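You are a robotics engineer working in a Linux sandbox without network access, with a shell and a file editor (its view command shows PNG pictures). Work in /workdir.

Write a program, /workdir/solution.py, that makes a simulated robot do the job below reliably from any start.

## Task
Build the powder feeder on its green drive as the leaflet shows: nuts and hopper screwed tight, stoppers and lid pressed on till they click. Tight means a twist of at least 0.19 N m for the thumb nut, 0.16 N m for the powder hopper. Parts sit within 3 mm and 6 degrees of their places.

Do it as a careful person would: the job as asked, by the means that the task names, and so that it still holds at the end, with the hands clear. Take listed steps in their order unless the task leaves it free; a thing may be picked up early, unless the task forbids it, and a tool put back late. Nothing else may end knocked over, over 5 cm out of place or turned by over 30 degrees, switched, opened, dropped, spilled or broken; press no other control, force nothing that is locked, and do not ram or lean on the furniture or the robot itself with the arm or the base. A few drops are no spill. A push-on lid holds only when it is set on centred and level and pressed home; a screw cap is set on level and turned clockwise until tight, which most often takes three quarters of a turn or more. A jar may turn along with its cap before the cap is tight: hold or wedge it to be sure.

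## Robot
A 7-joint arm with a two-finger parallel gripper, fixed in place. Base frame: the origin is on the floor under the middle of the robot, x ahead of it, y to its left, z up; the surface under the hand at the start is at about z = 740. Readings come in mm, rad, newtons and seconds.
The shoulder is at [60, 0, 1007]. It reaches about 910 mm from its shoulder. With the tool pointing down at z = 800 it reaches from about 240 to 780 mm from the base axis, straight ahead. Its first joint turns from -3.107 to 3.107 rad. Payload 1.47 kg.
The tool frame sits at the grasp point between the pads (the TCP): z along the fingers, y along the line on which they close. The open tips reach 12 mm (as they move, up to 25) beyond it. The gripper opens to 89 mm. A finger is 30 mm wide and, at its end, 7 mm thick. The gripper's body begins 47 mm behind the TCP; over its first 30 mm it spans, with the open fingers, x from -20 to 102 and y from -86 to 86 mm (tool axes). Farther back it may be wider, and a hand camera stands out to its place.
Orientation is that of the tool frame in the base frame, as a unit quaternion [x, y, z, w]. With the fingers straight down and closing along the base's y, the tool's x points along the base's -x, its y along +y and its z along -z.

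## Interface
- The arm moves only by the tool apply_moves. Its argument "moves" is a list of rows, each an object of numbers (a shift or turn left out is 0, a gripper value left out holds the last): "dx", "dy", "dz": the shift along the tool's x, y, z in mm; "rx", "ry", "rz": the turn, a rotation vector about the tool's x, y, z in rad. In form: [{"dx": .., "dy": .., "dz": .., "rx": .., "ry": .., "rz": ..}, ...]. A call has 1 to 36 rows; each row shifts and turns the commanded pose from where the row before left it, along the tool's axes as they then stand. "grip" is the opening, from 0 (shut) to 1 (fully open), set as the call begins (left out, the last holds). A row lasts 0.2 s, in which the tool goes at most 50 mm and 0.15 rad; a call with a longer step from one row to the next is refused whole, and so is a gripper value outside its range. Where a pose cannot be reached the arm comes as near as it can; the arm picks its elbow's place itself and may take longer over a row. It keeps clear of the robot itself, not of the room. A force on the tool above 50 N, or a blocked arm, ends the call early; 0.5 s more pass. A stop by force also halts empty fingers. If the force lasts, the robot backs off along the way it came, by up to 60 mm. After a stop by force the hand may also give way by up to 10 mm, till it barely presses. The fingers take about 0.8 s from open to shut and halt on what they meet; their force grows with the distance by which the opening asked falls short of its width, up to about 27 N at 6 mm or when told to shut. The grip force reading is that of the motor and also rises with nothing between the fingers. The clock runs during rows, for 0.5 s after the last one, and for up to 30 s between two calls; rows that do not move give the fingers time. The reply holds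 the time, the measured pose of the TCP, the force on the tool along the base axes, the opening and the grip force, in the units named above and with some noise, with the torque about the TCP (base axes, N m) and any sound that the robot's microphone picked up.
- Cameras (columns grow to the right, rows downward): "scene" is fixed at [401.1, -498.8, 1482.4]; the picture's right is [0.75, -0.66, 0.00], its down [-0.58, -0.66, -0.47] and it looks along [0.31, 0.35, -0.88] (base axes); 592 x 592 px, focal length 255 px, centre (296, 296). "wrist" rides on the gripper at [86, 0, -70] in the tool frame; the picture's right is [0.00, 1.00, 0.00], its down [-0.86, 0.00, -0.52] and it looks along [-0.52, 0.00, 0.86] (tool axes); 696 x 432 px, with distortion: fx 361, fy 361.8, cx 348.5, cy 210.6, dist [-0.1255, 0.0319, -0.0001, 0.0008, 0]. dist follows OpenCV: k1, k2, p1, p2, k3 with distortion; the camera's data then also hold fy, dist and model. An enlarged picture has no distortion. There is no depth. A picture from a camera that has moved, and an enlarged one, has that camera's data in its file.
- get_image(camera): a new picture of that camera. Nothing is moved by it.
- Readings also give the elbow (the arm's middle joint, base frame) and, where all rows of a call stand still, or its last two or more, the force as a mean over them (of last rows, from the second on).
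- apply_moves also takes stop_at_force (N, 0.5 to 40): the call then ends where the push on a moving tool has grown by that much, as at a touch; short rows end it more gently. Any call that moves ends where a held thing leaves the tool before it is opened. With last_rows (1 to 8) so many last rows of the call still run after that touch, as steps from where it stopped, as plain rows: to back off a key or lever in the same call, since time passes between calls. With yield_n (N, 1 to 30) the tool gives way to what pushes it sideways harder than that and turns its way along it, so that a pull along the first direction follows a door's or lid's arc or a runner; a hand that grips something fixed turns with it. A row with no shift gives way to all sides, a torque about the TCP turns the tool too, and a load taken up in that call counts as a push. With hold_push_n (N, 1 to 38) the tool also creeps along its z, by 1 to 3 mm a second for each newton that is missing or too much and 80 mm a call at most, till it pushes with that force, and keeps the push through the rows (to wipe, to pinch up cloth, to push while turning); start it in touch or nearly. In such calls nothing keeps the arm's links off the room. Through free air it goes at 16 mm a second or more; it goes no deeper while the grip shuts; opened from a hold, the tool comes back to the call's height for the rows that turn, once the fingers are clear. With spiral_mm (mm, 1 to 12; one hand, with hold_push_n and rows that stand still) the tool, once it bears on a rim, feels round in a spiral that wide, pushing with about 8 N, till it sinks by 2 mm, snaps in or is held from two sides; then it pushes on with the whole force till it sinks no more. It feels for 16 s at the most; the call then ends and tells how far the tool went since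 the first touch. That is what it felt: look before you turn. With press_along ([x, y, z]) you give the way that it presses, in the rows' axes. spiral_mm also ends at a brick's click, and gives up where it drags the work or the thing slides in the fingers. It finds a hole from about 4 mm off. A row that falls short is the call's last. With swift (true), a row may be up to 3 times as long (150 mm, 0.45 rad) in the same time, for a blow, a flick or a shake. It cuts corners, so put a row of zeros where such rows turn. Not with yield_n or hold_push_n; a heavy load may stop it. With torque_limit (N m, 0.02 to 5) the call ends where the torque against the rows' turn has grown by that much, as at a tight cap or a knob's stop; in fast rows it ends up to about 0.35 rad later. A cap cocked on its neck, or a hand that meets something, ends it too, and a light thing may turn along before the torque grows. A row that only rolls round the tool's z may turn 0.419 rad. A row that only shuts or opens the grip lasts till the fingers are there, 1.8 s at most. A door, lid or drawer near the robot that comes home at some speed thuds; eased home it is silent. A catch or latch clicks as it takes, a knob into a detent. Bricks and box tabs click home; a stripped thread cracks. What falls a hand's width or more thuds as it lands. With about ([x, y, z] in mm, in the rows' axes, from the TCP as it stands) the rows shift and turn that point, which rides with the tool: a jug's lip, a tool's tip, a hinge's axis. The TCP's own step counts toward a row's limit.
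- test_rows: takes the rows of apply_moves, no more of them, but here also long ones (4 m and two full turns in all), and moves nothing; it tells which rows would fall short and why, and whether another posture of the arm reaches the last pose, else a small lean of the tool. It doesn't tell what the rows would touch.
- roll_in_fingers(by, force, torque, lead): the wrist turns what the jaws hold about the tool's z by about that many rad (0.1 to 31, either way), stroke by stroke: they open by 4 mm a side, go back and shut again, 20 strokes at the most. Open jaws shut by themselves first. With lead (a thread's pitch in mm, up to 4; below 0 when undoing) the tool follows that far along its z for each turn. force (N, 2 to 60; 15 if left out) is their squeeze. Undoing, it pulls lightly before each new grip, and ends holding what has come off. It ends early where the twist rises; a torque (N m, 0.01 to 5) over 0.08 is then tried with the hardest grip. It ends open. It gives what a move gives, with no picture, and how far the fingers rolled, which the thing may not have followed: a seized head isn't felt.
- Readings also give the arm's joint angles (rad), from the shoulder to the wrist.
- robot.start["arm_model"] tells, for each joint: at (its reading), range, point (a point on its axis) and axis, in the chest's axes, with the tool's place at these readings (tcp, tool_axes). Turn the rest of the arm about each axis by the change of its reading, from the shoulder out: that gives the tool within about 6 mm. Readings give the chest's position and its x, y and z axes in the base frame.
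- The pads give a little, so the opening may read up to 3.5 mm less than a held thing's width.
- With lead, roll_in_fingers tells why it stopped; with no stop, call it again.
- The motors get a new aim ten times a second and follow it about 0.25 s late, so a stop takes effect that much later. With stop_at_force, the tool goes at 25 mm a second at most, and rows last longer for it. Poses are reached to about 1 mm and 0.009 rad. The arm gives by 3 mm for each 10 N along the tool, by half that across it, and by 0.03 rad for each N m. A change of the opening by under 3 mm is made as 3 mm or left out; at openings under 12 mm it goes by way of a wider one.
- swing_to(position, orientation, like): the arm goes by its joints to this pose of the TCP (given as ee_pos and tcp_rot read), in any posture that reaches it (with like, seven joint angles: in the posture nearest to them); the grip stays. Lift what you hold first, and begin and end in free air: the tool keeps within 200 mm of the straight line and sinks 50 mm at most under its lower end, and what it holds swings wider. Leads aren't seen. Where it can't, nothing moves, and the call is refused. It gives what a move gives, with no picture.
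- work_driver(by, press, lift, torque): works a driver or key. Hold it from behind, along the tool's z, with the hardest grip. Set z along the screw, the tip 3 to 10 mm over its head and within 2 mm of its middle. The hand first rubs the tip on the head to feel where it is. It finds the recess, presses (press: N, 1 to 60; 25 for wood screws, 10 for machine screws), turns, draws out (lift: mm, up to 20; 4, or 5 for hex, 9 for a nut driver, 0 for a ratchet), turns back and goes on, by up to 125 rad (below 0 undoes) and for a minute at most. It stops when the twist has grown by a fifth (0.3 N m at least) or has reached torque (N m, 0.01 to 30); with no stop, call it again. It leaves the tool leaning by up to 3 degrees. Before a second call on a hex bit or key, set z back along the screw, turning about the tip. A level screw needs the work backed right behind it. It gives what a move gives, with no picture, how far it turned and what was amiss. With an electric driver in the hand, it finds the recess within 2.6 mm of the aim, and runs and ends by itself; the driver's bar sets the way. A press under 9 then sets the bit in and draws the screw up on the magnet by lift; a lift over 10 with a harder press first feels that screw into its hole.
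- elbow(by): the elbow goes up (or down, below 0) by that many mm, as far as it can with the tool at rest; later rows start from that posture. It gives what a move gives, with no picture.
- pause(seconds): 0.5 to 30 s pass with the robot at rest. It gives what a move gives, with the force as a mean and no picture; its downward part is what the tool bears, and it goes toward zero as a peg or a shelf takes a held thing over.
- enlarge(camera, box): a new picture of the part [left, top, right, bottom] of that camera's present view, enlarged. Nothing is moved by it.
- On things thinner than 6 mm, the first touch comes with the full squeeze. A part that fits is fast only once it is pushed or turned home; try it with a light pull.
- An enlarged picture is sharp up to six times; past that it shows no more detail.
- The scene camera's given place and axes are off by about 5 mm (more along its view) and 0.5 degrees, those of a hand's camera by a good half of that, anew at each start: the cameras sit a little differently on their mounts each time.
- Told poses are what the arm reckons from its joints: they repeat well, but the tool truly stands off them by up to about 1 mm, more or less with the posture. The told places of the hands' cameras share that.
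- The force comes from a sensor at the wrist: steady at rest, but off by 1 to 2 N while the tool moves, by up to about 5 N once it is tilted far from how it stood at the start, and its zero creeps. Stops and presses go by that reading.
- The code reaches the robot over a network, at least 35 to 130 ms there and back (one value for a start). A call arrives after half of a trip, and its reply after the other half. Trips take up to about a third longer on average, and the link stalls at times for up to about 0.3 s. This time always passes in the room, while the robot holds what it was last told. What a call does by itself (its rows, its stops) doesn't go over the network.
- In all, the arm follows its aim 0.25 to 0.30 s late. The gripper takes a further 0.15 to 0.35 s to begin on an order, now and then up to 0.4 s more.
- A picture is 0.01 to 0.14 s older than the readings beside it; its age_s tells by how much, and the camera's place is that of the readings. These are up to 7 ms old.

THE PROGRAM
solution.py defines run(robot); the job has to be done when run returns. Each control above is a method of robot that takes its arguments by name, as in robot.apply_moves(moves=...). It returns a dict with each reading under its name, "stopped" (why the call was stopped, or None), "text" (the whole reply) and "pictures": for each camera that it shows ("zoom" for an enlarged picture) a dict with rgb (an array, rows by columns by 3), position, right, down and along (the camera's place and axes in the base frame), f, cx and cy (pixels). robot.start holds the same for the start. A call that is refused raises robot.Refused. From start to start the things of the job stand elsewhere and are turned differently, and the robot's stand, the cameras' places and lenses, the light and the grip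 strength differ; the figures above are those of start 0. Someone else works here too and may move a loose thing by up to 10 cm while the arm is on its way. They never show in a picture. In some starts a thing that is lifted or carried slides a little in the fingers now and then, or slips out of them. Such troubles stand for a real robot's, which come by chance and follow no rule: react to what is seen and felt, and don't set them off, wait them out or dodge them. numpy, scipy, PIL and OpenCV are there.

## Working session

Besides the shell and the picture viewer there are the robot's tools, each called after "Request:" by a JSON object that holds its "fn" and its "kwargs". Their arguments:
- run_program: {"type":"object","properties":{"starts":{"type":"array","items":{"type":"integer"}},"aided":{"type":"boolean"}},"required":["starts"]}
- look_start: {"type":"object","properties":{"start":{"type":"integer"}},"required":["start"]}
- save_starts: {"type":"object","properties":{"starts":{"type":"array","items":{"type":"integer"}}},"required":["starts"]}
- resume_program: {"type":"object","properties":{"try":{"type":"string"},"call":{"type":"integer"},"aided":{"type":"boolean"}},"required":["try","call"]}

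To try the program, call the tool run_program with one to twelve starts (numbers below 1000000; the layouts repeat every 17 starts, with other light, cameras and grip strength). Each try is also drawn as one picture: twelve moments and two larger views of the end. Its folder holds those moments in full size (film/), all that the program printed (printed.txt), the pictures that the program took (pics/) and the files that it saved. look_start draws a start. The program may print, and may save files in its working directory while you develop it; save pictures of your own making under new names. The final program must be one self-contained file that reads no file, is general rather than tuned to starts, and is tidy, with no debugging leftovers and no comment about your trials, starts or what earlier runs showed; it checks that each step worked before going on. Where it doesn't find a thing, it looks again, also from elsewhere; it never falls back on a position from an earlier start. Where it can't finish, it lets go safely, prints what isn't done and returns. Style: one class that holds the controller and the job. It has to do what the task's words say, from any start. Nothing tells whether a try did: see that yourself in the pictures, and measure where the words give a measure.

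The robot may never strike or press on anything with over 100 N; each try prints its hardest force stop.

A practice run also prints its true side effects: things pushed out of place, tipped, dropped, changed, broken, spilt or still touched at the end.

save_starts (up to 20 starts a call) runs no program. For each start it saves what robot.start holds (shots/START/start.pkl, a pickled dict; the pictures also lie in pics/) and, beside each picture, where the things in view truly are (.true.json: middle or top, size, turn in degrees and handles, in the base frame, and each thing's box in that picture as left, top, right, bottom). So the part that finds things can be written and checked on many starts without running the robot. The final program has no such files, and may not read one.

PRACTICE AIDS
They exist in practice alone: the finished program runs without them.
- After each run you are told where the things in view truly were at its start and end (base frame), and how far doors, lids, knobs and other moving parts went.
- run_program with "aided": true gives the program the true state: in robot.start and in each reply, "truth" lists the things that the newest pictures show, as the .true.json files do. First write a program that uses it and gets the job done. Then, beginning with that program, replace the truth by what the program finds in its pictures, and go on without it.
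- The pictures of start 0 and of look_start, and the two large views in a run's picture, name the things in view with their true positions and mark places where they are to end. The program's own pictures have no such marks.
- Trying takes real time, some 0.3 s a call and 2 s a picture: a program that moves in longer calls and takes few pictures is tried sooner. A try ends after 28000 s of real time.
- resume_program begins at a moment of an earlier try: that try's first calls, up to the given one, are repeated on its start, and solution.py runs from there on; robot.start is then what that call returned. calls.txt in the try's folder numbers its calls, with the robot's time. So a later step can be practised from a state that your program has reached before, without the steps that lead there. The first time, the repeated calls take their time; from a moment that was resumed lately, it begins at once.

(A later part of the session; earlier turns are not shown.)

```bash
cd /workdir; sed -n 420,900p dev/main.py
```

```text
def moved(kind, pose, changes):
    """The poses that a part has after these shifts and turns about its top."""
    top = apply(pose, (0, 0, kind.height))
    spins = Rotation.from_rotvec(changes[:, 3:], degrees=True).as_matrix()
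    poses = np.tile(np.eye(4), (len(changes), 1, 1))
    poses[:, :3, :3] = spins @ pose[:3, :3]
    poses[:, :3, 3] = top + changes[:, :3] + spins @ (pose[:3, 3] - top)
    return poses


def steps_within(limit, step):
    count = int(limit / step + 0.5)
    return np.arange(-count, count + 1) * step


def sight(view, kind, pose):
    """The direction in which the camera sees a part's top."""
    return unit(apply(pose, (0, 0, kind.height)) - view.pose[:3, 3])


def slide_search(view, kind, pose, radius, depth=0.0, spin=0.0):
    return search(view, kind, pose, [(radius, 0, 0), (0, radius, 0), depth * sight(view, kind, pose)], [spin * UP])


def match_edges(view, kind, pose, reach):
    """Pairs each visible edge point with the nearest edge in the picture."""
    points, pixels, normals = shown_edges(view, kind, pose)
    if len(points) < 20:
        return Record(view=view, points=points[:0], pixels=pixels[:0], normals=normals[:0], count=20)
    offsets = np.arange(-reach, reach + 0.01, 0.25)
    strength = edge_strength(view, pixels[:, None] + offsets[:, None] * normals[:, None],
                             normals[:, None], 1.0)
    inner = strength[:, 1:-1]
    peaks = (inner >= strength[:, :-2]) & (inner > strength[:, 2:]) & (inner > 1.5)
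    worth = np.where(peaks, np.sqrt(inner) / (1 + (2 * offsets[1:-1] / reach) ** 2), 0)
    found = peaks.any(1)
    pixels = pixels + offsets[1:-1][worth.argmax(1), None] * normals
    return Record(view=view, points=points[found], pixels=pixels[found], normals=normals[found],
                  count=len(points))


def misfit(match, pose):
    return ((project(match.view, apply(pose, match.points)) - match.pixels) * match.normals).sum(1)


def refine(views, kind, pose, freedom):
    """Fits a pose to the edges in some views. Gives it with the share of edges that agree.

    freedom: how far the pose may be expected to be off, in mm along and degrees about the part's axes.
    """
    start, amount, freedom = pose, np.zeros(6), np.array(freedom, float)

    def misfits(pose):
        return np.concatenate([misfit(match, pose) for match in matches])

    for reach in (3.0, 2.0, 1.5):
        matches = [match_edges(view, kind, pose, reach) for view in views]
        if len(misfits(pose)) < 12:
            return start, 0.0
        amount = least_squares(lambda a: np.r_[misfits(start @ nudge(a * freedom)), a],
                               amount, loss='soft_l1', f_scale=0.5).x
        pose = start @ nudge(amount * freedom)
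    return pose, (np.abs(misfits(pose)) < 1).sum() / sum(match.count for match in matches)


def better_fit(view, kind, poses, freedom):
    """The best of the fits that start from each of the poses."""
    return max((refine([view], kind, pose, freedom) for pose in poses), key=lambda fit: fit[1])


def shrunk(view, point, cell):
    """The view with coarser pixels, each that many mm wide at the point."""
    scale = min(pixel_size(view, point) / cell, 1)
    return Record(rgb=cv2.resize(view.rgb, None, fx=scale, fy=scale, interpolation=cv2.INTER_AREA),
                  fx=view.fx * scale, fy=view.fy * scale, cx=(view.cx + .5) * scale - .5,
                  cy=(view.cy + .5) * scale - .5, dist=view.dist, slopes={}, pose=view.pose, tool=view.tool,
                  gap=view.gap)


def attitudes(kind, heading):
    """The ways in which a part may lie, about 12 degrees apart."""
    spins = heading + (np.arange(-32, 33, 8) if kind.keyed else np.arange(0, kind.period or 1, 20))
    for tilt in range(0, 37 if kind.keyed else 97 if kind.reversible else 181, 12):
        for a in np.linspace(0, 2 * np.pi, int(30 * np.sin(np.radians(tilt))) + 1, endpoint=False):
            for spin in spins:
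                yield turn(tilt * np.cos(a), tilt * np.sin(a)) @ turn(z=spin)


def lie_of(views, kind, guess):
    """Tries every attitude of a part near a guessed pose. Gives the best pose with its share of edges."""
    middle, cell = middle_of(kind, guess), max(kind.size / 50, 0.5)
    levels = [[shrunk(view, middle, cell / finer) for view in views] for finer in (1, 2, 4)]
    steps = 1.5 * np.arange(-12, 13)
    offsets = np.stack(np.meshgrid(steps, steps), -1)[:, :, None]
    shifts = cell * np.stack(np.meshgrid(steps, steps, steps), -1).reshape(-1, 3)
    lookups = [(project(view, middle + shifts) - project(view, middle)) / 1.5 + 12 for view in levels[0]]
    found = []
    for attitude in attitudes(kind, heading_of(guess[:3, 0])):
        pose, scores = shift(*middle) @ attitude @ shift(z=-kind.height / 2), np.zeros(len(shifts))
        for view, lookup in zip(levels[0], lookups):
            _, pixels, normals = shown_edges(view, kind, pose)
            stride = len(pixels) // 100 + 1
            if len(pixels) >= 20:
                strength = edge_strength(view, pixels[::stride] + offsets, normals[::stride], 1.0)
                scores += sample((strength / (strength + 3)).mean(-1).astype(np.float32), lookup)
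        found.append((shift(*shifts[scores.argmax()]) @ pose, scores.max()))
    poses = [pose for pose, _ in sorted(found, key=lambda fit: -fit[1])]
    for count, level in zip((24, 12, 6), levels):
        fits = [refine(level, kind, pose, (10, 10, 10, 10, 10, 10 if kind.period else 0))
                for pose in poses[:count] + [guess]]
        # A plain underside fits easily, so an attitude that explains more edges counts for more.
        fits.sort(key=lambda fit: -fit[1] * len(shown_edges(level[0], kind, fit[0])[0]) ** 0.3)
        poses = [pose for pose, _ in fits]
    return fits[0]


def meeting_point(eyes, points, trust=0.2):
    """The point nearest to the lines of sight from the eyes through the points, and its distance from them."""
    across = [np.eye(3) - np.outer(ray, ray) for ray in unit(np.array(points) - eyes)]
    rows = np.vstack(across + [trust * np.eye(3)])
    wanted = np.concatenate([a @ eye for a, eye in zip(across, eyes)] + [trust * np.mean(points, axis=0)])
    point = np.linalg.lstsq(rows, wanted, rcond=None)[0]
    return point, np.linalg.norm(rows @ point - wanted)


# ---------------------------------------------------------------- finding things

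CELL = 2.0
# Range of brightness, tint (red and blue over green) and its tolerance: logarithms, against the bench.
COLOURS = {
    'bench': ((-.5, .4), (0, 0), .06),
    'green': ((-.6, 0), (-.23, .01), .1),
    'tray': ((-.6, -.1), (.05, .15), .05),
    'metal': ((-.9, .9), (.12, .09), .06),
    'white': ((.25, .9), (.13, .05), .08),
    'black': ((-1.8, -.42), (.12, .1), .07),
    'brass': ((-.8, .6), (.33, -.65), .35),
    'red': ((-1.2, .1), (1, .03), .5),
    'blue': ((-1, .2), (-.2, .52), .25),
    'paper': ((0, .9), (.15, 0), .07)}


def hues(kind):
    return {'metal' if colour in ('white', 'black') else colour for colour, *_ in kind.face[1:]}


def level_grid(window, z, spacing=CELL):
    x, y = np.meshgrid(np.arange(*window[0], spacing), np.arange(*window[1], spacing), indexing='ij')
    return np.stack([x, y, np.full(x.shape, z)], -1)


def add_tones(view):
    """Adds the picture's colours against the bench's, and the mask of what the fingers leave clear."""
    clear = np.ones(view.rgb.shape[:2], np.uint8)
    for box in hand_boxes(view.gap)[:8]:
        corners = np.stack(np.meshgrid(*box.T), -1).reshape(-1, 3)
        pixels = np.clip(project(view, apply(view.tool, corners)), -5000, 5000).astype(np.int32)
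        cv2.fillConvexPoly(clear, cv2.convexHull(pixels), 0)
    view.clear = ndimage.binary_erosion(clear, iterations=10).astype(np.float32)
    tones = np.log(cv2.GaussianBlur(view.rgb.astype(np.float32), (0, 0), .7) + 8)
    pixels = project(view, level_grid(((420, 850), (-470, 350)), BENCH, 8))
    view.tones = tones - np.median(sample(tones, pixels[sample(view.clear, pixels) > .9]), axis=0)
    return view


def without(view, things):
    """The view with the edges of some things toned down, so that they are not soon taken for another's."""
    weights = np.ones_like(view.clear)
    for thing in things:
        for x, y in shown_edges(view, thing.kind, thing.pose)[1].round().astype(int).tolist():
            cv2.circle(weights, (x, y), 2, .35, -1)
    return Record(**{**vars(view), 'clear': view.clear * weights})


def likeness(tones, colour):
    (dark, bright), (red, blue), tolerance = COLOURS[colour]
    r, g, b = np.moveaxis(tones, -1, 0)
    level = (r + g + b) / 3
    off = (((level - np.clip(level, dark, bright)) / .1) ** 2
           + ((r - g - red) ** 2 + (b - g - blue) ** 2) / tolerance ** 2)
    return 1 / (1 + off * off)


def laid_flat(views, grid):
    """Each view's tones on a level grid, with how clearly it sees the cells."""
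    for view in views:
        pixels = project(view, grid)
        clear = sample(view.clear, pixels)
        if clear.any():
            yield sample(view.tones, pixels), clear


def evidence(views, grid, colours):
    """Maps of some colours, and of the edges' doubled direction, as the views agree on them."""
    maps = np.zeros((len(colours) + 3, *grid.shape[:2]), np.float32)
    for tones, clear in laid_flat(views, grid):
        gx, gy = (cv2.Sobel(tones, -1, *order, scale=1 / 8) for order in ((0, 1), (1, 0)))
        xx, xy, yy = (np.einsum('ijk,ijk->ij', *pair) for pair in ((gx, gx), (gx, gy), (gy, gy)))
        seen, power = clear > .3, (xx + yy + .003) / np.maximum(clear, .3)
        maps += seen * np.array([*(likeness(tones, c) for c in colours), (xx - yy) / power, 2 * xy / power, seen])
    maps = maps[:-1] / (maps[-1] + .3)
    return dict(zip(colours, maps)), maps[-2:]


def face_score(kind, angle, colours, edges):
    """How well a part's face, turned by that angle, suits each cell of the maps."""
    height, *rings = kind.face
    half = int(np.linalg.norm(kind.shell[:, :2], axis=1).max() / CELL) + 2
    cells = apply(turn(z=-angle), level_grid([(-half * CELL, half * CELL + 1)] * 2, 0))
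    score = 1.0
    for colour, inner, outer, x, y in rings:
        away = np.hypot(cells[..., 0] - x, cells[..., 1] - y)
        stencil = ((away >= inner) & (away <= outer)).astype(np.float32)
        score = score * np.maximum(correlate(colours[colour], stencil / stencil.sum()), 0) ** (1 / len(rings))
    points, tangents = (apply(turn(z=angle), np.vstack(column)) for column in zip(*kind.edges))
    level = (np.abs(points[:, 2] - height) < 1.6) & (np.abs(tangents[:, 2]) < .1)
    doubled = 2 * np.arctan2(tangents[level, 1], tangents[level, 0])
    agreement = 0.0
    for field, weights in zip(edges, (-np.cos(doubled), -np.sin(doubled))):
        stencil = np.zeros(cells.shape[:2], np.float32)
        np.add.at(stencil, tuple((np.round(points[level, :2] / CELL).astype(int) + half).T), weights)
        agreement = agreement + correlate(field, stencil / level.sum())
    return score * np.maximum(agreement, 0)


def flank_score(kind, angle, colours, edges):
    """How well a part on its side, with its top toward that angle, suits each cell of the maps."""
    half = int(kind.size / 2 / CELL) + 3
    along, aside, _ = np.moveaxis(
        apply(turn(z=-angle), level_grid([(-half * CELL, half * CELL + 1)] * 2, 0)), -1, 0)
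    widths = (kind.solid * np.arange(kind.solid.shape[1])).max(1) / 10
    width = np.interp(10 * (along + kind.height / 2), np.arange(len(widths)), widths, left=0, right=0)
    stencil = np.clip((width - np.abs(aside)) / CELL + .5, 0, width > 0).astype(np.float32)
    gx, gy = np.gradient(ndimage.gaussian_filter(stencil, .5))
    agreement = (correlate(edges[0], gx * gx - gy * gy) + correlate(edges[1], 2 * gx * gy)) / (gx * gx + gy * gy).sum()
    return np.maximum(correlate(colours[kind.face[1][0]], stencil / stencil.sum()), 0) * np.maximum(agreement, 0)


def correlate(image, stencil):
    return cv2.filter2D(image, -1, stencil, borderType=cv2.BORDER_CONSTANT)


def sightings(views, kind, window, heights, lying=False):
    """The places in a window where a part seems to stand, or to lie, as (score, pose)."""
    found = []
    for z in heights:
        grid = level_grid(window, z + (kind.radius if lying else kind.face[0]))
        maps = evidence(views, grid, sorted({ring[0] for ring in kind.face[1:]}))
        for angle in (range(0, 360, 15) if lying
                      else np.arange(0, kind.period, 4) - kind.period / 2 if kind.keyed else (0,)):
            score = (flank_score if lying else face_score)(kind, angle, *maps)
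            peaks = (score == cv2.dilate(score, np.ones((9, 9)))) & (score > max(.1, score.max() / 4))
            for peak, (x, y, _) in zip(score[peaks], grid[peaks]):
                spot = x, y, max(z, BENCH)
                found.append((peak, lying_at(kind, spot, angle) if lying else shift(*spot) @ turn(z=angle)))
    return found


def patches(views, kind, last):
    """The places round its last pose that have much of a part's colour, whatever the shape, as (score, pose)."""
    colour, blur = kind.face[1][0], min(kind.size / 3, 34) / CELL
    window = [(middle - 220, middle + 220) for middle in last[:2, 3]]
    grids = np.array([level_grid(window, BENCH + z) for z in range(10, 171, 8)])
    score = ndimage.gaussian_filter([evidence(views, grid, [colour])[0][colour] ** 2 for grid in grids],
                                    (1, blur, blur), mode=('nearest', 'constant', 'constant'))
    peaks = (score == ndimage.maximum_filter(score, 9)) & (score > score.max() / 3)
    level = turn(z=heading_of(last[:3, 0])) @ shift(z=-kind.height / 2)
    return [(0.2 * peak / score.max(), shift(*point) @ level) for peak, point in zip(score[peaks], grids[peaks])]


def straight_run(points, least, beyond):
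    """The longest straight run among some points on the bench, if it has that many of them.

    Gives the points along it, up to that far beyond its ends, and its normal, which points away from the robot.
    """
    if len(points) < least:
        return None
    angles = np.radians(np.arange(0, 360, .5))
    normals = np.c_[np.cos(angles), np.sin(angles), 0 * angles]
    strips = np.maximum(points @ normals.T // 8, 0).astype(int)
    votes = np.array([np.convolve(np.bincount(column, minlength=200), (1, 1))[2:200] for column in strips.T])
    best, strip = np.unravel_index(votes.argmax(), votes.shape)
    run = points[np.abs(points @ normals[best] - 8 * (strip + 2)) < 9]
    if len(run) < least:
        return None
    middle = run.mean(0)
    along = np.linalg.svd(run - middle, full_matrices=False)[2][0]
    reach = (run - middle) @ along
    normal = np.cross(along, UP)
    steps = np.arange(reach.min() - beyond, reach.max() + beyond, 12)[:, None]
    return middle + steps * along, normal * np.sign(normal @ middle)


def tray_top(views):
    """Points all over the top of the parts tray, up to its edges."""
    grid = level_grid(WITHIN_REACH, BENCH + TRAY_HEIGHT)
    shown = ndimage.binary_opening(evidence(views, grid, ['tray'])[0]['tray'] > .5, np.ones((8, 8)))
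    labels, count = ndimage.label(ndimage.binary_dilation(shown, iterations=8))
    if not count:
        return np.zeros((1, 3))
    cells = grid[shown & (labels == np.bincount(labels[shown]).argmax())]
    middle, size, angle = cv2.minAreaRect(cells[:, :2].astype(np.float32))
    x, y = np.meshgrid(*(np.linspace(-half, half, int(half / 2)) for half in np.array(size) / 2 + CELL))
    return apply(shift(*middle, BENCH + TRAY_HEIGHT) @ turn(z=angle), np.c_[x.ravel(), y.ravel(), 0 * x.ravel()])


def surroundings(views):
    """Points of what bounds the work place: the neighbour's side of the yellow line, the leaflet and the wall."""
    bearings = np.radians(np.arange(-65, 65, .6))
    rays = np.c_[np.cos(bearings), np.sin(bearings), 0 * bearings]
    grid = rays[:, None] * np.arange(350.0, 1120, 4)[:, None] + BENCH * UP
    flat = [(tones, clear > .99) for tones, clear in laid_flat(views, grid)]
    seen = sum(mask for _, mask in flat)
    bench, paper, yellow = (sum(likeness(tones, colour) * mask for tones, mask in flat) / np.maximum(seen, 1)
                            for colour in ('bench', 'paper', 'brass'))
    labels, _ = ndimage.label(ndimage.binary_opening(bench > .4, np.ones((3, 3))))
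    bench = (labels > 0) & (np.bincount(labels.ravel())[labels] > 1500)
    ends = {True: [], False: []}
    for ray in np.flatnonzero(bench.any(1)):
        last = np.flatnonzero(bench[ray])[-1]
        if (seen[ray, last:last + 9] > 0).sum() == 9:
            ends[bool(paper[ray, last + 1:last + 6].max() > .8)].append(grid[ray, last])
    sheets = [np.zeros((1, 3))]
    for points, least, beyond, start, slope, extent in (
            (grid[yellow > .5], 80, 20, (15, 60), (1, 0), 200),
            (np.array(ends[True]), 15, 20, (-4, 0), (.57, .82), 330),
            (np.array(ends[False]), 15, 250, (-4, 0), (0, 1), 700)):
        run = straight_run(points, least, beyond)
        if run is not None:
            for outward, up in start + np.arange(0, extent, 12)[:, None] * slope:
                sheets.append(run[0] + outward * run[1] + up * UP)
    return np.vstack(sheets)


# ---------------------------------------------------------------- controller and job

class FeederBuilder:
    """Drives the arm and builds the feeder."""

    def __init__(self, robot):
        self.robot = robot
        self.state = robot.start
        self.goal = self.tool()
        self.mount = np.zeros(6)
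        self.lens = robot.start['pictures']['wrist']
        self.things = [Record(kind=kind, pose=None, last=np.eye(4), fitted=False, upset=False, misses=[], failed=[])
                       for kind in KIT]
        self.drive = self.things[0]
        self.room = self.tray = self.cup = self.pegs = self.bare = np.zeros((1, 3))
        self.held = self.hold = self.grip = self.seen = None
        self.clicks = 0
        model = robot.start['arm_model']
        joints = np.array(model['point'], float)
        to_wrist = np.array(model['tool_axes']) @ (joints[4] - model['tcp'])
        self.shoulder = joints[1] + robot.start['chest position']
        self.wrist_back, self.wrist_aside = -to_wrist[2], np.hypot(*to_wrist[:2])
        self.upper_arm, self.forearm = np.linalg.norm(joints[3:5] - joints[[1, 3]], axis=1)
        self.crook = np.radians(angle_between(joints[4] - joints[3], model['axis'][4]))
        self.camera = inverse(self.tool()) @ camera_pose(self.lens)

    # ------------------------------------------------------------ moving

    def tool(self):
        pose = shift(*self.state['ee_pos'])
        pose[:3, :3] = Rotation.from_quat(self.state['tcp_rot']).as_matrix()
        return pose

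    def gap(self):
        return self.state['finger_gap']

    def command(self, control, **arguments):
        self.state = getattr(self.robot, control)(**arguments)
        self.clicks += 'heard: snap' in self.state['text'] or 'heard: click' in self.state['text']

    def check_hold(self):
        """Raises LookupError if the held part has left the fingers."""
        if self.held and self.gap() < self.hold.least:
            thing, self.held, self.goal = self.held, None, self.tool()
            thing.pose, thing.upset = self.goal @ self.grip, True
            raise LookupError(f'the {thing.kind.name} slipped out of the fingers')

    def follow(self, poses, step=45.0, swivel=8.0, rest=0, **options):
        """Goes through the poses in straight lines. Tells whether the tool got to the last."""
        rows, aims, at = [], [], self.goal
        for start, pose in zip([self.goal] + poses, poses):
            count = int(max(np.linalg.norm((pose - start)[:3, 3]) / step, turn_between(start, pose) / swivel) + 0.99)
            for index in range(count):
                # Rows are sent in round figures; what that leaves over is made up in the next one.
                change = inverse(at) @ between(start, pose, (index + 1) / count)
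                values = np.r_[change[:3, 3].round(1), Rotation.from_matrix(change[:3, :3]).as_rotvec().round(3)]
                rows.append(dict(zip(('dx', 'dy', 'dz', 'rx', 'ry', 'rz'), values.tolist())))
                at = at @ shift(*values[:3]) @ turn(*np.degrees(values[3:]))
                aims.append(at)
        rows += [{'dz': 0.0}] * rest
        aims += [at] * rest
        for first in range(0, len(rows), 36):
            self.command('apply_moves', moves=rows[first:first + 36], **options)
            self.goal = aims[first:first + 36][-1]
            self.check_hold()
            if self.state['stopped'] or 'out of reach' in self.state['text']:
                self.goal = self.tool()
                return False
        return True

    def go(self, poses, **options):
        """Follows the poses through free air, and raises LookupError if the tool stays short of the last."""
        if not self.follow(poses, **options) and (
                self.state['stopped'] or np.linalg.norm((self.tool() - poses[-1])[:3, 3]) > 4):
            raise LookupError('the arm did not get through')

    def settle(self, pose, tolerance=0.5):
        """Goes to a pose in free air and trims what the arm's servos leave over."""
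        self.go([pose], step=20, rest=2)
        for _ in range(3):
            error = (pose - self.tool())[:3, 3]
            if np.hypot(*error[:2]) < tolerance:
                break
            self.follow([shift(*(error * (0.7, 0.7, 0))) @ self.goal], rest=2)

    def set_gap(self, gap):
        self.follow([], rest=4, grip=float(np.clip(gap / FULL_GAP, 0, 1)))

    def feel_down(self, distance, force, step=1.0):
        """Lowers the tool by up to that distance. Tells whether it touched something."""
        return not self.follow([shift(z=-distance) @ self.goal], step=step, stop_at_force=force)

    def bearing(self, point):
        return heading_of(np.asarray(point)[:2] - self.shoulder[:2])

    def posture(self, pose):
        """How the arm stands, with its elbow up, at a pose of the tool."""
        axis, back = pose[:3, 2], pose[:3, 3] - self.wrist_back * pose[:3, 2]
        along = back - self.shoulder
        for _ in range(4):
            aside = unit(along - (along @ axis) * axis)
            wrist = back - self.wrist_aside * aside
            span = wrist - self.shoulder
            reach = np.sqrt(span @ span)
            corner = (self.forearm ** 2 + reach ** 2 - self.upper_arm ** 2) / (2 * self.forearm * reach)
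            pitch = np.arcsin(span[2] / reach) - np.arccos(min(corner, 1)) - self.crook
            level = unit(span * (1, 1, 0))
            along = np.cos(pitch) * level + np.sin(pitch) * UP
        downturn = axis @ (np.sin(pitch) * level - np.cos(pitch) * UP)
        return Record(wrist=wrist, along=along, slack=self.upper_arm + self.forearm - reach,
                      bend=angle_between(along, axis) * (downturn > -0.1), wound=aside @ pose[:3, 0] < -0.92)

    def strain(self, pose):
        """What a pose costs if the arm is nearly stretched or the wrist nearly straight; infinite out of reach."""
        arm = self.posture(pose)
        if arm.slack < 3 or arm.bend < 9 or arm.wound:
            return np.inf
        return 100 * (arm.slack < EASY_SLACK) + 60 * (arm.bend < EASY_BEND)

    def eased(self, pose):
        """The pose, drawn toward the shoulder and righted till it does not strain the arm."""
        inward = unit((self.shoulder - pose[:3, 3]) * (1, 1, 0))
        for _ in range(100):
            arm = self.posture(pose)
            if arm.slack < EASY_SLACK:
                pose = shift(*(3 * inward)) @ pose
            elif arm.bend < EASY_BEND:
                pose = pose @ turn(*(2 * unit(np.cross(UP, inward @ pose[:3, :3]))))
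            else:
                break
        return pose

    def obstacles(self, *ignored):
        shells = [apply(thing.pose, thing.kind.shell) for thing in self.things
                  if thing.pose is not None and thing is not self.held
                  and not any(thing is other for other in ignored)]
        return np.vstack(shells + [self.room, self.tray, self.cup, self.pegs])

    def clearance(self, pose, gap, points):
        """The least distance, up to 25, of the hand, wrist and forearm from the points and the bench."""
        boxes = hand_boxes(gap)
        local = apply(inverse(pose), points)
        local = local[((local > boxes.min((0, 1)) - 25) & (local < boxes.max((0, 1)) + 25)).all(1), None]
        beyond = np.maximum(boxes[:, 0] - local, local - boxes[:, 1])
        least = (np.linalg.norm(np.maximum(beyond, 0), axis=2) + np.minimum(beyond.max(2), 0)).min(initial=25)
        least = min(least, (boxes[8:] * pose[2, :3]).min(1).sum(1).min() + pose[2, 3] - BENCH)
        arm = self.posture(pose)
```

```bash
cd /workdir; sed -n 900,1380p dev/main.py
```

```text
        arm = self.posture(pose)
        for centre in ((arm.wrist + apply(pose, (0, 0, 40 - self.wrist_back))) / 2,
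                       *(arm.wrist - back * arm.along for back in (0, 70, 140))):
            offsets = points - centre
            least = min(least, np.sqrt(np.einsum('ij,ij->i', offsets, offsets).min(initial=1e6)) - 58,
                        centre[2] - BENCH - 58)
        return least

    def load_clearance(self, pose, points):
        """How high the held part passes over the points near it."""
        if self.held is None:
            return 100.0
        shell = apply(pose @ self.grip, self.held.kind.shell)
        low, high = shell.min(0) - 12, shell.max(0) + 12
        near = ((points > low) & (points < high))[:, :2].all(1)
        return shell[:, 2].min() - points[near, 2].max(initial=BENCH)

    def crossing(self, start, end):
        """Poses on a level way between two poses; the hand turns without passing its end stop."""
        turns = [wrap(heading_of(p[:3, 1]) + 90 - self.bearing(p[:3, 3])) + self.bearing(p[:3, 3])
                 for p in (start, end)]
        bare = [shift(*p[:3, 3]) @ turn(z=-a) @ shift(*-p[:3, 3]) @ p for p, a in zip((start, end), turns)]
        count = int(max(np.linalg.norm((end - start)[:3, 3]) / 40, abs(turns[1] - turns[0]) / 15)) + 1
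        way = []
        for share in np.linspace(0, 1, count + 1):
            pose = between(*bare, share)
            pose[:3, :3] = turn(z=np.interp(share, (0, 1), turns))[:3, :3] @ pose[:3, :3]
            way.append(pose)
        return way

    def route(self, start, end, gap):
        """The lowest free way from straight over one pose to straight over another.

        Where the hand has no room to turn, the way bends toward the middle of the bench.
        A held part is raised only where something stands in its way.
        """
        points = self.obstacles()
        margin = min(12, *(self.clearance(self.eased(shift(z=200) @ pose), width, points) - 2
                           for pose, width in ((start, self.gap()), (start, gap), (end, gap))))

        def is_clear(pose, width):
            return self.clearance(pose, width, points) > max(margin, 0) and self.load_clearance(pose, points) > 12

        def kept_low(way):
            lows = (self.eased(shift(z=min(start[2, 3] - pose[2, 3], 0)) @ pose) for pose in way)
            lows = list(takewhile(lambda pose: is_clear(pose, gap), lows))[:-1]
            return lows + way[len(lows):]

        for pull in (0, 0.3, 0.6):
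            stops = [start, *(shift(y=-pull * pose[1, 3]) @ pose for pose in (start, end)), end]
            level = [pose for a, b in zip(stops, stops[1:]) for pose in self.crossing(a, b)]
            for height in np.arange(min(start[2, 3], end[2, 3]), LOOKOUT + 100, 12):
                way = []
                for pose in level:
                    way.append(self.eased(shift(z=max(height - pose[2, 3], 0)) @ pose))
                    if not is_clear(way[-1], gap):
                        break
                else:
                    if all(is_clear(way[0], width) for width in np.linspace(self.gap(), gap, 3)):
                        return kept_low(way) if self.held else way
        raise LookupError('there is no free way for the hand')

    def travel(self, end, gap=None):
        """Goes to a pose in free air, passing over whatever stands in between, with the fingers set to the gap."""
        self.raise_elbow()
        self.goal = between(self.goal, self.tool(), 0.35)
        way = self.route(self.goal, end, self.gap() if gap is None else gap)
        if gap is not None and abs(gap - self.gap()) > 2:
            self.go(way[:1])
            self.set_gap(gap)
        self.go(way + [end], step=45 if self.held is None else 25, rest=3)

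    def raise_elbow(self):
        if abs(self.state['joint angles'][2]) > 0.55:
            self.command('elbow', by=150)
            self.goal = self.tool()

    def swing_home(self):
        """Takes the usual posture, high over the middle of the bench."""
        self.command('swing_to', position=HOME[:3, 3].tolist(), like=[0, 0, 0, 1.9, 0, 1.1, 0],
                     orientation=Rotation.from_matrix(HOME[:3, :3]).as_quat().tolist())
        self.goal = self.tool()

    # ------------------------------------------------------------ looking

    def view_of(self, picture):
        """A hand camera's picture with its pose; the picture's own axes are finer than the tool's reading."""
        tool = self.tool()
        if picture is not self.lens:
            tool[:3, :3] = (camera_pose(picture) @ inverse(self.camera))[:3, :3]
        told = tool @ self.camera
        return Record(rgb=np.asarray(picture['rgb'], np.uint8), told=told, pose=told @ nudge(self.mount),
                      fx=picture['f'], fy=picture.get('fy', picture['f']), cx=picture['cx'],
                      cy=picture['cy'], dist=picture.get('dist'), slopes={}, tool=tool, gap=self.gap())

    def wide_view(self):
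        return self.view_of(self.robot.get_image(camera='wrist')['pictures']['wrist'])

    def close_view(self, points, margin):
        """An enlarged picture of the points and a margin round them."""
        camera = self.view_of(self.lens)
        pixels = project(camera, points)
        border = margin / pixel_size(camera, points.mean(0))
        size = np.array(camera.rgb.shape[1::-1])
        half = np.minimum(np.maximum(np.ptp(pixels, axis=0) / 2 + border, size / 12), size / 2)
        middle = np.clip((pixels.min(0) + pixels.max(0)) / 2, half, size - half)
        box = np.r_[middle - half, middle + half].astype(int).tolist()
        return self.view_of(self.robot.enlarge(camera='wrist', box=box)['pictures']['zoom'])

    def view_part(self, kind, pose, margin):
        return self.close_view(apply(pose, np.vstack([edge[0] for edge in kind.edges])), margin)

    def viewpoint(self, point, distance, gap=FULL_GAP, heading=0.0, lean=0.0, below=0.0, aside=0.0):
        """A free tool pose that has the point that far off, so many degrees below and beside the picture's middle."""
        points, ray = self.obstacles(), self.camera @ turn(x=-below) @ turn(y=aside)
        offsets = points[np.linalg.norm(points - point, axis=1) > 60] - point

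        def screening(pose):
            line = unit(apply(pose, self.camera[:3, 3]) - point)
            return 40 * ((offsets @ line > 0) & (np.linalg.norm(np.cross(offsets, line), axis=1) < 10)).any()

        options = [(extra / 2 + abs(swing) + abs(tilt - lean),
                    shift(*point) @ downward(self.bearing(point) + heading + swing, tilt)
                    @ shift(*-apply(ray, (0, 0, distance + extra))))
                   for extra, swing, tilt in product((0, 20, 45, 80, 130, 190), (0, -25, 25, -55, 55, -90, 90),
                                                     np.arange(lean % 4 - 16, 60, 4))]
        best = self.cheapest(options, gap, points, least=15, sequel=screening)
        if best is None:
            raise LookupError('there is no room to look from')
        return best.pose

    def look_round(self, aside=0.0):
        """Wide pictures of the whole work place, from places high above it."""
        views = []
        for radius, lean, bearings in ((640, 42, (14, -9, -32)), (500, 25, (-34, -8, 18)), (380, 15, (30, -30))):
            for bearing in bearings:
                self.travel(shift(*self.shoulder[:2]) @ turn(z=bearing + aside)
                            @ shift(radius, 0, LOOKOUT) @ downward(0, lean), FULL_GAP)
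                views.append(add_tones(self.wide_view()))
        return views

    def is_free(self, thing, pose):
        """Tells whether a thing could be at this pose: on the own side of the bench, and not within another.

        One that was upset may lie on any large thing, and against any that it cannot be mistaken for.
        """
        point = middle_of(thing.kind, pose) if thing.upset else pose[:3, 3]
        for other in self.things:
            if other is thing or other.pose is None or thing.upset and not hues(other.kind) & hues(thing.kind):
                continue
            local = apply(inverse(other.pose), point)
            shell = other.kind.shell[other.kind.shell[:, 2] >= 0, :2]
            ceiling = other.kind.face[0] + (-1 if thing.upset and other.kind.size > LARGE else 30)
            within = (((local[:2] > shell.min(0)) & (local[:2] < shell.max(0))).all() if other.kind.keyed
                      else np.linalg.norm(local[:2]) < np.linalg.norm(shell, axis=1).max() + 3)
            if within and -45 < local[2] < ceiling:
                return False
        return KDTree(np.linspace(self.shoulder, point, 200)[:, :2]).query(self.room[:, :2])[0].min() > 10

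    def likeliest(self, thing, views):
        """The pose at which the views show a thing best; one that was upset may lie anywhere, and anyhow."""
        kind = thing.kind
        heights = [DRIVE_HEIGHT] if kind is DRIVE else [0] if kind is COVER else np.arange(0, 33, 4)
        searches = [(WITHIN_REACH, heights)]
        if thing.upset:
            views = [without(view, [other for other in self.things if other.fitted]) for view in views]
            x, y = self.drive.pose[:2, 3]
            searches = [(WITHIN_REACH, np.arange(-4 * min(kind.face[0] // 8, 5), 41, 4)),
                        (((x - 110, x + 110), (y - 140, y + 140)), np.arange(44, 181 if kind is STIRRER else 105, 4))]
        found = patches(views, kind, thing.last) if thing.upset and kind.size > LARGE else []
        for window, heights in searches:
            for lying in (False, True) if thing.upset and kind.lies else (False,):
                found += sightings(views, kind, window, BENCH + np.array(heights), lying)

        def weight(score, pose):
            middle = middle_of(kind, pose)[:2]
            misses = sum(np.linalg.norm(middle - miss[:2]) < 5 + kind.size / 4 for miss in thing.misses)
            near = np.exp(-(np.linalg.norm(middle - middle_of(kind, thing.last)[:2]) / 120) ** 2)
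            return score * 0.3 ** misses * (1 + near)

        for score, pose in sorted(((weight(*sighting), sighting[1]) for sighting in found), key=lambda pair: -pair[0]):
            if score > 0.12 and self.is_free(thing, pose):
                self.note('found', kind.name, pose[:3, 3], heading_of(pose[:3, 0]), tilt_of(pose), score)
                return pose
        return None

    def locate(self, views):
        """Finds all things that are still loose in the views, and the tray with its bare pegs.

        A small part that was upset is the most easily mistaken, so it is looked for last.
        """
        loose = sorted((thing for thing in self.things if not thing.fitted),
                       key=lambda thing: thing.upset and thing.kind.size < LARGE)
        for thing in loose:
            if thing.pose is not None and not thing.misses:
                thing.last = thing.pose
            thing.pose = None
        for thing in loose:
            thing.pose = self.likeliest(thing, views)
        self.tray = tray_top(views)
        grid = level_grid(WITHIN_REACH, BENCH + TRAY_HEIGHT + PEG_HEIGHT)
        pegs = grid[evidence(views, grid, ['metal'])[0]['metal'] > .5]
        pegs = pegs[KDTree(self.tray[:, :2]).query(pegs[:, :2])[0] < 3]
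        parts = [apply(thing.pose, thing.kind.shell) for thing in self.things if thing.pose is not None]
        self.pegs = pegs[KDTree(np.vstack(parts + [self.room])[:, :2]).query(pegs[:, :2])[0] > 6]

    def survey(self):
        """Finds the drive, the parts and what bounds the work place, and calibrates the hand camera."""
        self.swing_home()
        views = []
        for aside in (0, -6, 4):
            views += self.look_round(aside)
            self.room = surroundings(views)
            self.locate(views)
            if all(thing.pose is not None for thing in self.things):
                break
        if self.drive.pose is None:
            raise RuntimeError('the drive was not found')
        self.calibrate()
        self.drive.fitted = True
        for view in views:
            view.pose = view.told @ nudge(self.mount)
        for thing in self.things[1:]:
            thing.pose = None
        self.room = surroundings(views)
        self.locate(views)
        for thing in self.things:
            if thing.kind is STIRRER and thing.pose is not None:
                self.cup = apply(thing.pose, circle(0, 0, 28, 41, 6)[0])
        grid = level_grid(WITHIN_REACH, BENCH, 10)
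        self.bare = grid[ndimage.binary_erosion(evidence(views, grid, ['bench'])[0]['bench'] > .5, iterations=5)]

    def calibrate(self):
        """Finds how the camera truly sits on the hand, and the drive's exact pose, from views all round it."""
        drive, views, poses = self.drive, [], []
        for distance, heading, lean, below in (
                (230, 0, 20, -8), (260, 0, 0, -18), (175, 0, 0, 14), (190, 0, 40, 4), (200, -55, 0, -14),
                (170, -105, 0, 8), (200, 55, 0, -14), (170, 105, 0, 8)):
            self.travel(self.viewpoint(drive.pose[:3, 3] + 15 * UP, distance, FULL_GAP, heading, lean, below))
            view = self.view_part(DRIVE, drive.pose, 10)
            pose = slide_search(view, DRIVE, drive.pose, 12, depth=10)
            pose = slide_search(view, DRIVE, pose, 0.6, depth=1, spin=0 if views else 8)
            pose, share = refine([view], DRIVE, pose, (2, 2, 2, .3, .3, .3))
            self.note('cal', pose[:3, 3], heading_of(pose[:3, 0]), share)
            if share > 0.4:
                drive.pose = drive.pose if views else shift(*pose[:3, 3]) @ turn(z=heading_of(pose[:3, 0]))
                views.append(view)
                poses.append(pose)
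        if len(views) < 6:
            raise RuntimeError('the drive was not seen well enough')
        start, values = drive.pose, np.zeros(10)

        def errors(values):
            for view in views:
                view.pose = view.told @ nudge(values[:6])
            drive.pose = start @ shift(*values[6:9]) @ turn(z=values[9])
            return np.concatenate([misfit(match, drive.pose) for match in matches]
                                  + [values[:6] / (3, 3, 6, .4, .4, .4)])

        for reach in (1.5, 3.0, 2.0, 1.5):
            matches = [match_edges(view, DRIVE, pose, reach) for view, pose in zip(views, poses)]
            values = least_squares(errors, values, loss='soft_l1', f_scale=0.5).x
            errors(values)
            poses = [drive.pose] * len(views)
        self.mount = values[:6]
        self.note('mount', self.mount, drive.pose[:3, 3], heading_of(drive.pose[:3, 0]),
                  [np.sqrt((misfit(m, drive.pose) ** 2).mean()) for m in matches])

    def note(self, *words):
        pass

    def measure(self, thing, goal=None):
        """Measures a standing part from above and from a slant. Tells whether it is where it was thought.

        If it is to go to a goal, the second look is taken from over the grasp.
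        """
        kind = thing.kind
        peak = (0, 0, kind.height)
        span = np.abs(kind.shell[:, :2]).max()
        freedom = (2, 2, 1, 0, 0, 1 if kind.period else 0)
        gap, lean, below = (self.opening(thing, kind.holds[0]), 5, -20) if span < 20 else (FULL_GAP, 20, -10)
        self.travel(self.viewpoint(apply(thing.pose, peak), 150 + span, gap, lean=lean, below=below), gap)
        first = self.view_part(kind, thing.pose, 10)
        pose = slide_search(first, kind, thing.pose, 8, spin=6 if kind.keyed else kind.period / 2)
        pose = slide_search(first, kind, pose, 1.5, depth=5, spin=2 if kind.period else 0)
        pose, share = refine([first], kind, pose, freedom)
        self.note('first', kind.name, pose[:3, 3], share)
        if share < 0.35:
            return False
        thing.pose = pose
        grasp = goal and self.best_grasp(thing, goal)
        if grasp and self.clearance(self.hover(thing, grasp.pose), gap, self.obstacles(thing)) > 6:
            self.travel(self.hover(thing, grasp.pose))
        else:
            self.travel(self.viewpoint(apply(pose, peak), 130 + span, gap, below=8))
        other = self.view_part(kind, pose, 8)
        again = search(other, kind, pose, [7 * sight(first, kind, pose), other.pose[:3, 0]])
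        again, share = refine([other], kind, again, freedom)
        top, miss = meeting_point([first.pose[:3, 3], other.pose[:3, 3]], [apply(pose, peak), apply(again, peak)])
        pose = between(pose, again, 0.5)
        pose = shift(*(top - apply(pose, peak))) @ pose
        self.note('second', kind.name, again[:3, 3], pose[:3, 3], heading_of(pose[:3, 0]), share, miss)
        if share < 0.3 or miss > 1.5:
            return False
        thing.pose = pose
        return True

    def inspect(self, thing):
        """Measures a part from three sides, however it lies. Tells whether it is there."""
        kind, views = thing.kind, []
        middle = middle_of(kind, thing.pose)
        for below, aside in ((-16, -24), (-16, 24), (4, 0)):
            self.travel(self.viewpoint(middle, 140 + kind.size, below=below, aside=aside), FULL_GAP)
            views.append(self.close_view(middle[None], 0.7 * kind.size + 6))
        pose, share = lie_of(views, kind, thing.pose)
        self.note('inspect', kind.name, middle_of(kind, pose), tilt_of(pose), heading_of(pose[:3, 2]), share)
        if share < 0.4:
            return False
        level = shift(*middle_of(kind, pose)) @ turn(z=heading_of(pose[:3, 0])) @ shift(z=-kind.height / 2)
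        thing.pose = level if tilt_of(pose) < 2 else pose
        return True

    def seen_in_hand(self, kind, expected, play):
        """Where the picture shows a gripped part in the tool frame, if it shows within that play of the expected."""
        view = self.view_part(kind, self.tool() @ expected, 6 + play)
        pose, closing = view.tool @ expected, view.tool[:3, 1]
        ray = sight(view, kind, pose)
        spins = [1.5 * play * pose[:3, 2]] if kind.period else [1.5 * play * UP] if kind is RING else []
        found = search(view, kind, pose, [play * np.cross(ray, closing), play * ray, closing],
                       [2 * play * closing, *spins])
        pose, share = better_fit(view, kind, (pose, found), (2, 2, 2, 2, 2, 2 if kind.period else 0))
        change = inverse(view.tool) @ pose @ inverse(expected)
        self.note('in hand', kind.name, apply(inverse(view.tool) @ pose - expected, (0, 0, kind.height)),
                  Rotation.from_matrix(change[:3, :3]).as_rotvec(degrees=True), share)
        return inverse(view.tool) @ pose if share > 0.35 else None

    def slide(self, kind, before, after):
        """How far a part has moved between two poses in the tool frame, as far as the camera can tell."""
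        slides = apply(after - before, kind.shell)
        ray = unit(apply(after, (0, 0, kind.height)) - self.camera[:3, 3])
        return np.linalg.norm(slides - 0.7 * np.outer(slides @ ray, ray), axis=1).mean()

    def has_slid(self):
        """Looks whether the held part has moved in the fingers, and takes its new place if so."""
        kind = self.held.kind
        seen = self.seen_in_hand(kind, self.seen, 6)
        if seen is None:
            seen = self.seen_in_hand(kind, self.seen, 15)
        if seen is None or min(self.slide(kind, before, seen) for before in (self.seen, self.grip)) < 0.5:
            return False
        self.note('SLID')
        self.grip = seen @ inverse(self.seen) @ self.grip
        self.seen = seen
        return True

    def height_over(self, kind, seat, guess):
        """Measures, from where the hand is, how far a part stands above its seat."""
        pose = seat @ shift(z=guess)
        view = self.view_part(kind, pose, 10)
        spin, lean = 0 if kind.keyed else kind.period / 2, STIRRER_PLAY * (kind is STIRRER)
        found = [search(view, kind, pose, [reach * UP, 1.5 * (not lean) * view.pose[:3, 0]], [spin * UP],
                        lean * np.eye(3)[:2]) for reach in (2, 7)]
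        pose, share = better_fit(view, kind, found, (1, 1, 2, lean / 3, lean / 3, kind.period > 0))
        offset, ray = (pose - seat)[:3, 3], sight(view, kind, pose)
        # The part's size tells its distance less well than the seat's axis does.
        offset -= ray * (offset[:2] @ ray[:2]) / (ray[:2] @ ray[:2] + 0.06)
        self.note('height', kind.name, (pose - seat)[:3, 3], offset, share)
        if share < 0.3 or np.hypot(*offset[:2]) > 2:
            raise LookupError(f'the {kind.name} does not show in its place')
        return offset[2]

    # ------------------------------------------------------------ picking and placing

    def opening(self, thing, hold):
        return hold.width + (9 if thing.upset else 16 if hold.width > 40 else 12)

    def grasps(self, thing, hold):
        """Tool poses that take a part by a hold, each with its cost."""
        kind, axis = thing.kind, thing.pose[:3, 2]
        middle = apply(thing.pose, (0, 0, (hold.low + hold.top) / 2))
        half, slant = (hold.top - hold.low) / 2, np.hypot(*axis[:2])
        depth = abs(axis[2]) * half + slant * min(hold.radius + 2, 14)
        # Each variant: the lean, a shift across the pads, and a shift toward the part's top.
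        variants = [(lean, 0, 0) for lean in (*range(-48, 67, 6), 39, 45)]
        variants += [(0, offset, 0) for offset in (-11, -6, 6, 11)]
        if slant > 0.5 and half > 5 and hold.across == 1:
            variants += [(lean, 0, half - 3) for lean in range(-48, 67, 6) if abs(lean) > 30]
        for heading in range(-130, 131, 10):
            toward = self.bearing(middle) + heading
            closing = downward(toward)[:3, 1]
            lengthwise = (closing @ axis) * axis
            wanted = hold.along * unit(lengthwise) + hold.across * unit(closing - lengthwise)
            if closing @ wanted < 0.994:
                continue
            square = shift(*middle) @ turn(*np.degrees(np.cross(closing, wanted)))
            for lean, offset, topward in variants:
                across = 0.85 * FINGER_HALF_WIDTH * np.clip(lean / 40, -1, 1)
                height = (FINGER_HALF_WIDTH - abs(across)) * abs(np.sin(np.radians(lean))) - depth
                hand = shift(*(topward * axis)) @ square @ shift(z=height) @ downward(toward, lean)
                cost = ((abs(lean) + angle_between(hand[:3, 2], -axis)) / 2 + 5 * (lean < 0) + abs(heading) / 15
                        + 4 * abs(offset) + 10 * (topward > 0) + 30 * kind.keyed * abs(closing @ thing.pose[:3, 1])
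                        + 40 * sum(turn_between(hand, failed) < 20 for failed in thing.failed))
                for side in (-44.0, 44.0) if kind is RING else (0,):
                    yield cost, hand @ shift(across + offset, side, -tip_reach(hold.width))

    def cheapest(self, options, gap, points, rise=0.0, lift=0.0, price=0.0, least=1.0, sequel=lambda pose: 0.0):
        """The best of some (cost, pose) options that clears the points by the least room, or None.

        The arm has to reach the pose and that much rise over it, and the way straight down has to be
        free. The fingertips may stand just over what lies beneath them, and the pose may be lifted for
        that, at a price for each mm. The sequel tells what else a pose will cost.
        """
        best, ahead = Record(pose=None, cost=np.inf), shift(z=tip_reach(gap - 14) - tip_reach(gap))
        for cost, pose in sorted(options, key=lambda option: option[0]):
            if cost >= best.cost:
                break
            cost += self.strain(pose)
            if cost < best.cost and rise:
                cost += self.strain(shift(z=rise) @ pose) / 2
            if cost >= best.cost:
                continue
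            near = points[np.linalg.norm(points - apply(pose, (0, 0, -170)), axis=1) < 350]
            afar = np.linalg.norm((near - apply(pose, (0, 0, tip_reach(gap))))[:, :2], axis=1) > gap / 2 + 35
            for height in np.arange(0, lift + 0.1, 1.5):
                lifted = shift(z=height) @ pose
                floor = lowest_tip(lifted @ ahead, gap) - 0.5
                if floor < BENCH or cost + price * height >= best.cost:
                    continue
                beside = near[afar | (near[:, 2] > floor)]
                room = self.clearance(lifted @ ahead, gap, beside)
                total = cost + price * height + 3 * max(10 - room, 0) + 20 * max(3 - room, 0)
                if room > least and total < best.cost and all(
                        self.clearance(shift(z=over) @ lifted @ ahead, gap, beside) > 0 for over in range(10, 91, 10)):
                    total += sequel(lifted)
                    if total < best.cost:
                        best = Record(pose=lifted, cost=total, lift=height)
                if room + lift - height < 0:
                    break
        return None if best.pose is None else best

    def best_place(self, kind, hold, grip, goal, points):
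        """The best tool pose that brings a part to its goal, or as near over it as the fingertips allow."""
        options = []
        for angle in (0,) if kind.keyed else range(0, 360, 10):
            pose = goal.pose @ turn(z=angle) @ inverse(grip)
            heading = wrap(heading_of(pose[:3, 1]) + 90 - self.bearing(pose[:3, 3]))
            if abs(heading) < 150 and pose[2, 2] < -0.34 and abs(pose[2, 1]) < 0.35:
                options.append((abs(heading) / 10 + turn_between(pose, self.goal) / 12 + 50 * abs(pose[2, 1])
                                + 2 * max(144 - tilt_of(pose), 0), pose))
        return self.cheapest(options, hold.width + 7, points, goal.entry + 20, goal.entry / 2, 25)

    def best_grasp(self, thing, goal, *ignored, hold=None):
        """The best grasp of a part, by its usual hold or the given one, that also serves to bring it to the goal."""
        kind, others = thing.kind, self.obstacles(thing, *ignored)
        hold, slant = hold or kind.holds[0], np.hypot(*thing.pose[:2, 2])

        def placing(pose):
            place = self.best_place(kind, hold, inverse(pose) @ thing.pose, goal, others)
            return np.inf if place is None else max(slant * place.cost, self.strain(place.pose))

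        lift = np.interp(slant, (0, 1), (min(hold.top - hold.low - 2, 8), min(hold.radius - 2.5, 9)))
        options = [(cost, pose) for cost, pose in self.grasps(thing, hold)
                   if abs(angle_between(-pose[:3, 2], thing.pose[:3, 2]) - tilt_of(goal.pose)) < 70]
        grasp = self.cheapest(options, self.opening(thing, hold), self.obstacles(*ignored), self.rise(kind),
                              lift, 8, sequel=placing)
        return grasp and Record(**vars(grasp), hold=hold, goal=goal)

    def resting_places(self, thing):
        """Goals for a part on the bare bench, well away from everything: upright, on its side or as it is."""
        kind, tilt = thing.kind, tilt_of(thing.pose)
        reach = np.linalg.norm((self.bare - self.shoulder)[:, :2], axis=1)
        room = KDTree(self.obstacles(thing)[:, :2]).query(self.bare[:, :2])[0]
        way = np.linalg.norm(self.bare - thing.pose[:3, 3], axis=1)
        spot = self.bare[np.argmax(np.minimum(room, 150) - np.abs(reach - 450) / 2 - way / 10)]
        poses = [shift(*spot) @ turn(z=heading_of(self.drive.pose[:3, 0]))] if kind.stands else []
        tilts = ([90] if kind.lies else [78] if tilt > 100 else []) + [tilt] * int(10 < tilt < 80 or tilt > 100)
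        poses += [lying_at(kind, spot, self.bearing(spot) + away, tilt)
                  for tilt, away in product(tilts, (90, -90, 130, -130, 50, -50))]
        return [Record(pose=pose, entry=12, aside=True) for pose in poses]

    def leads_on(self, thing, stop, goal):
```

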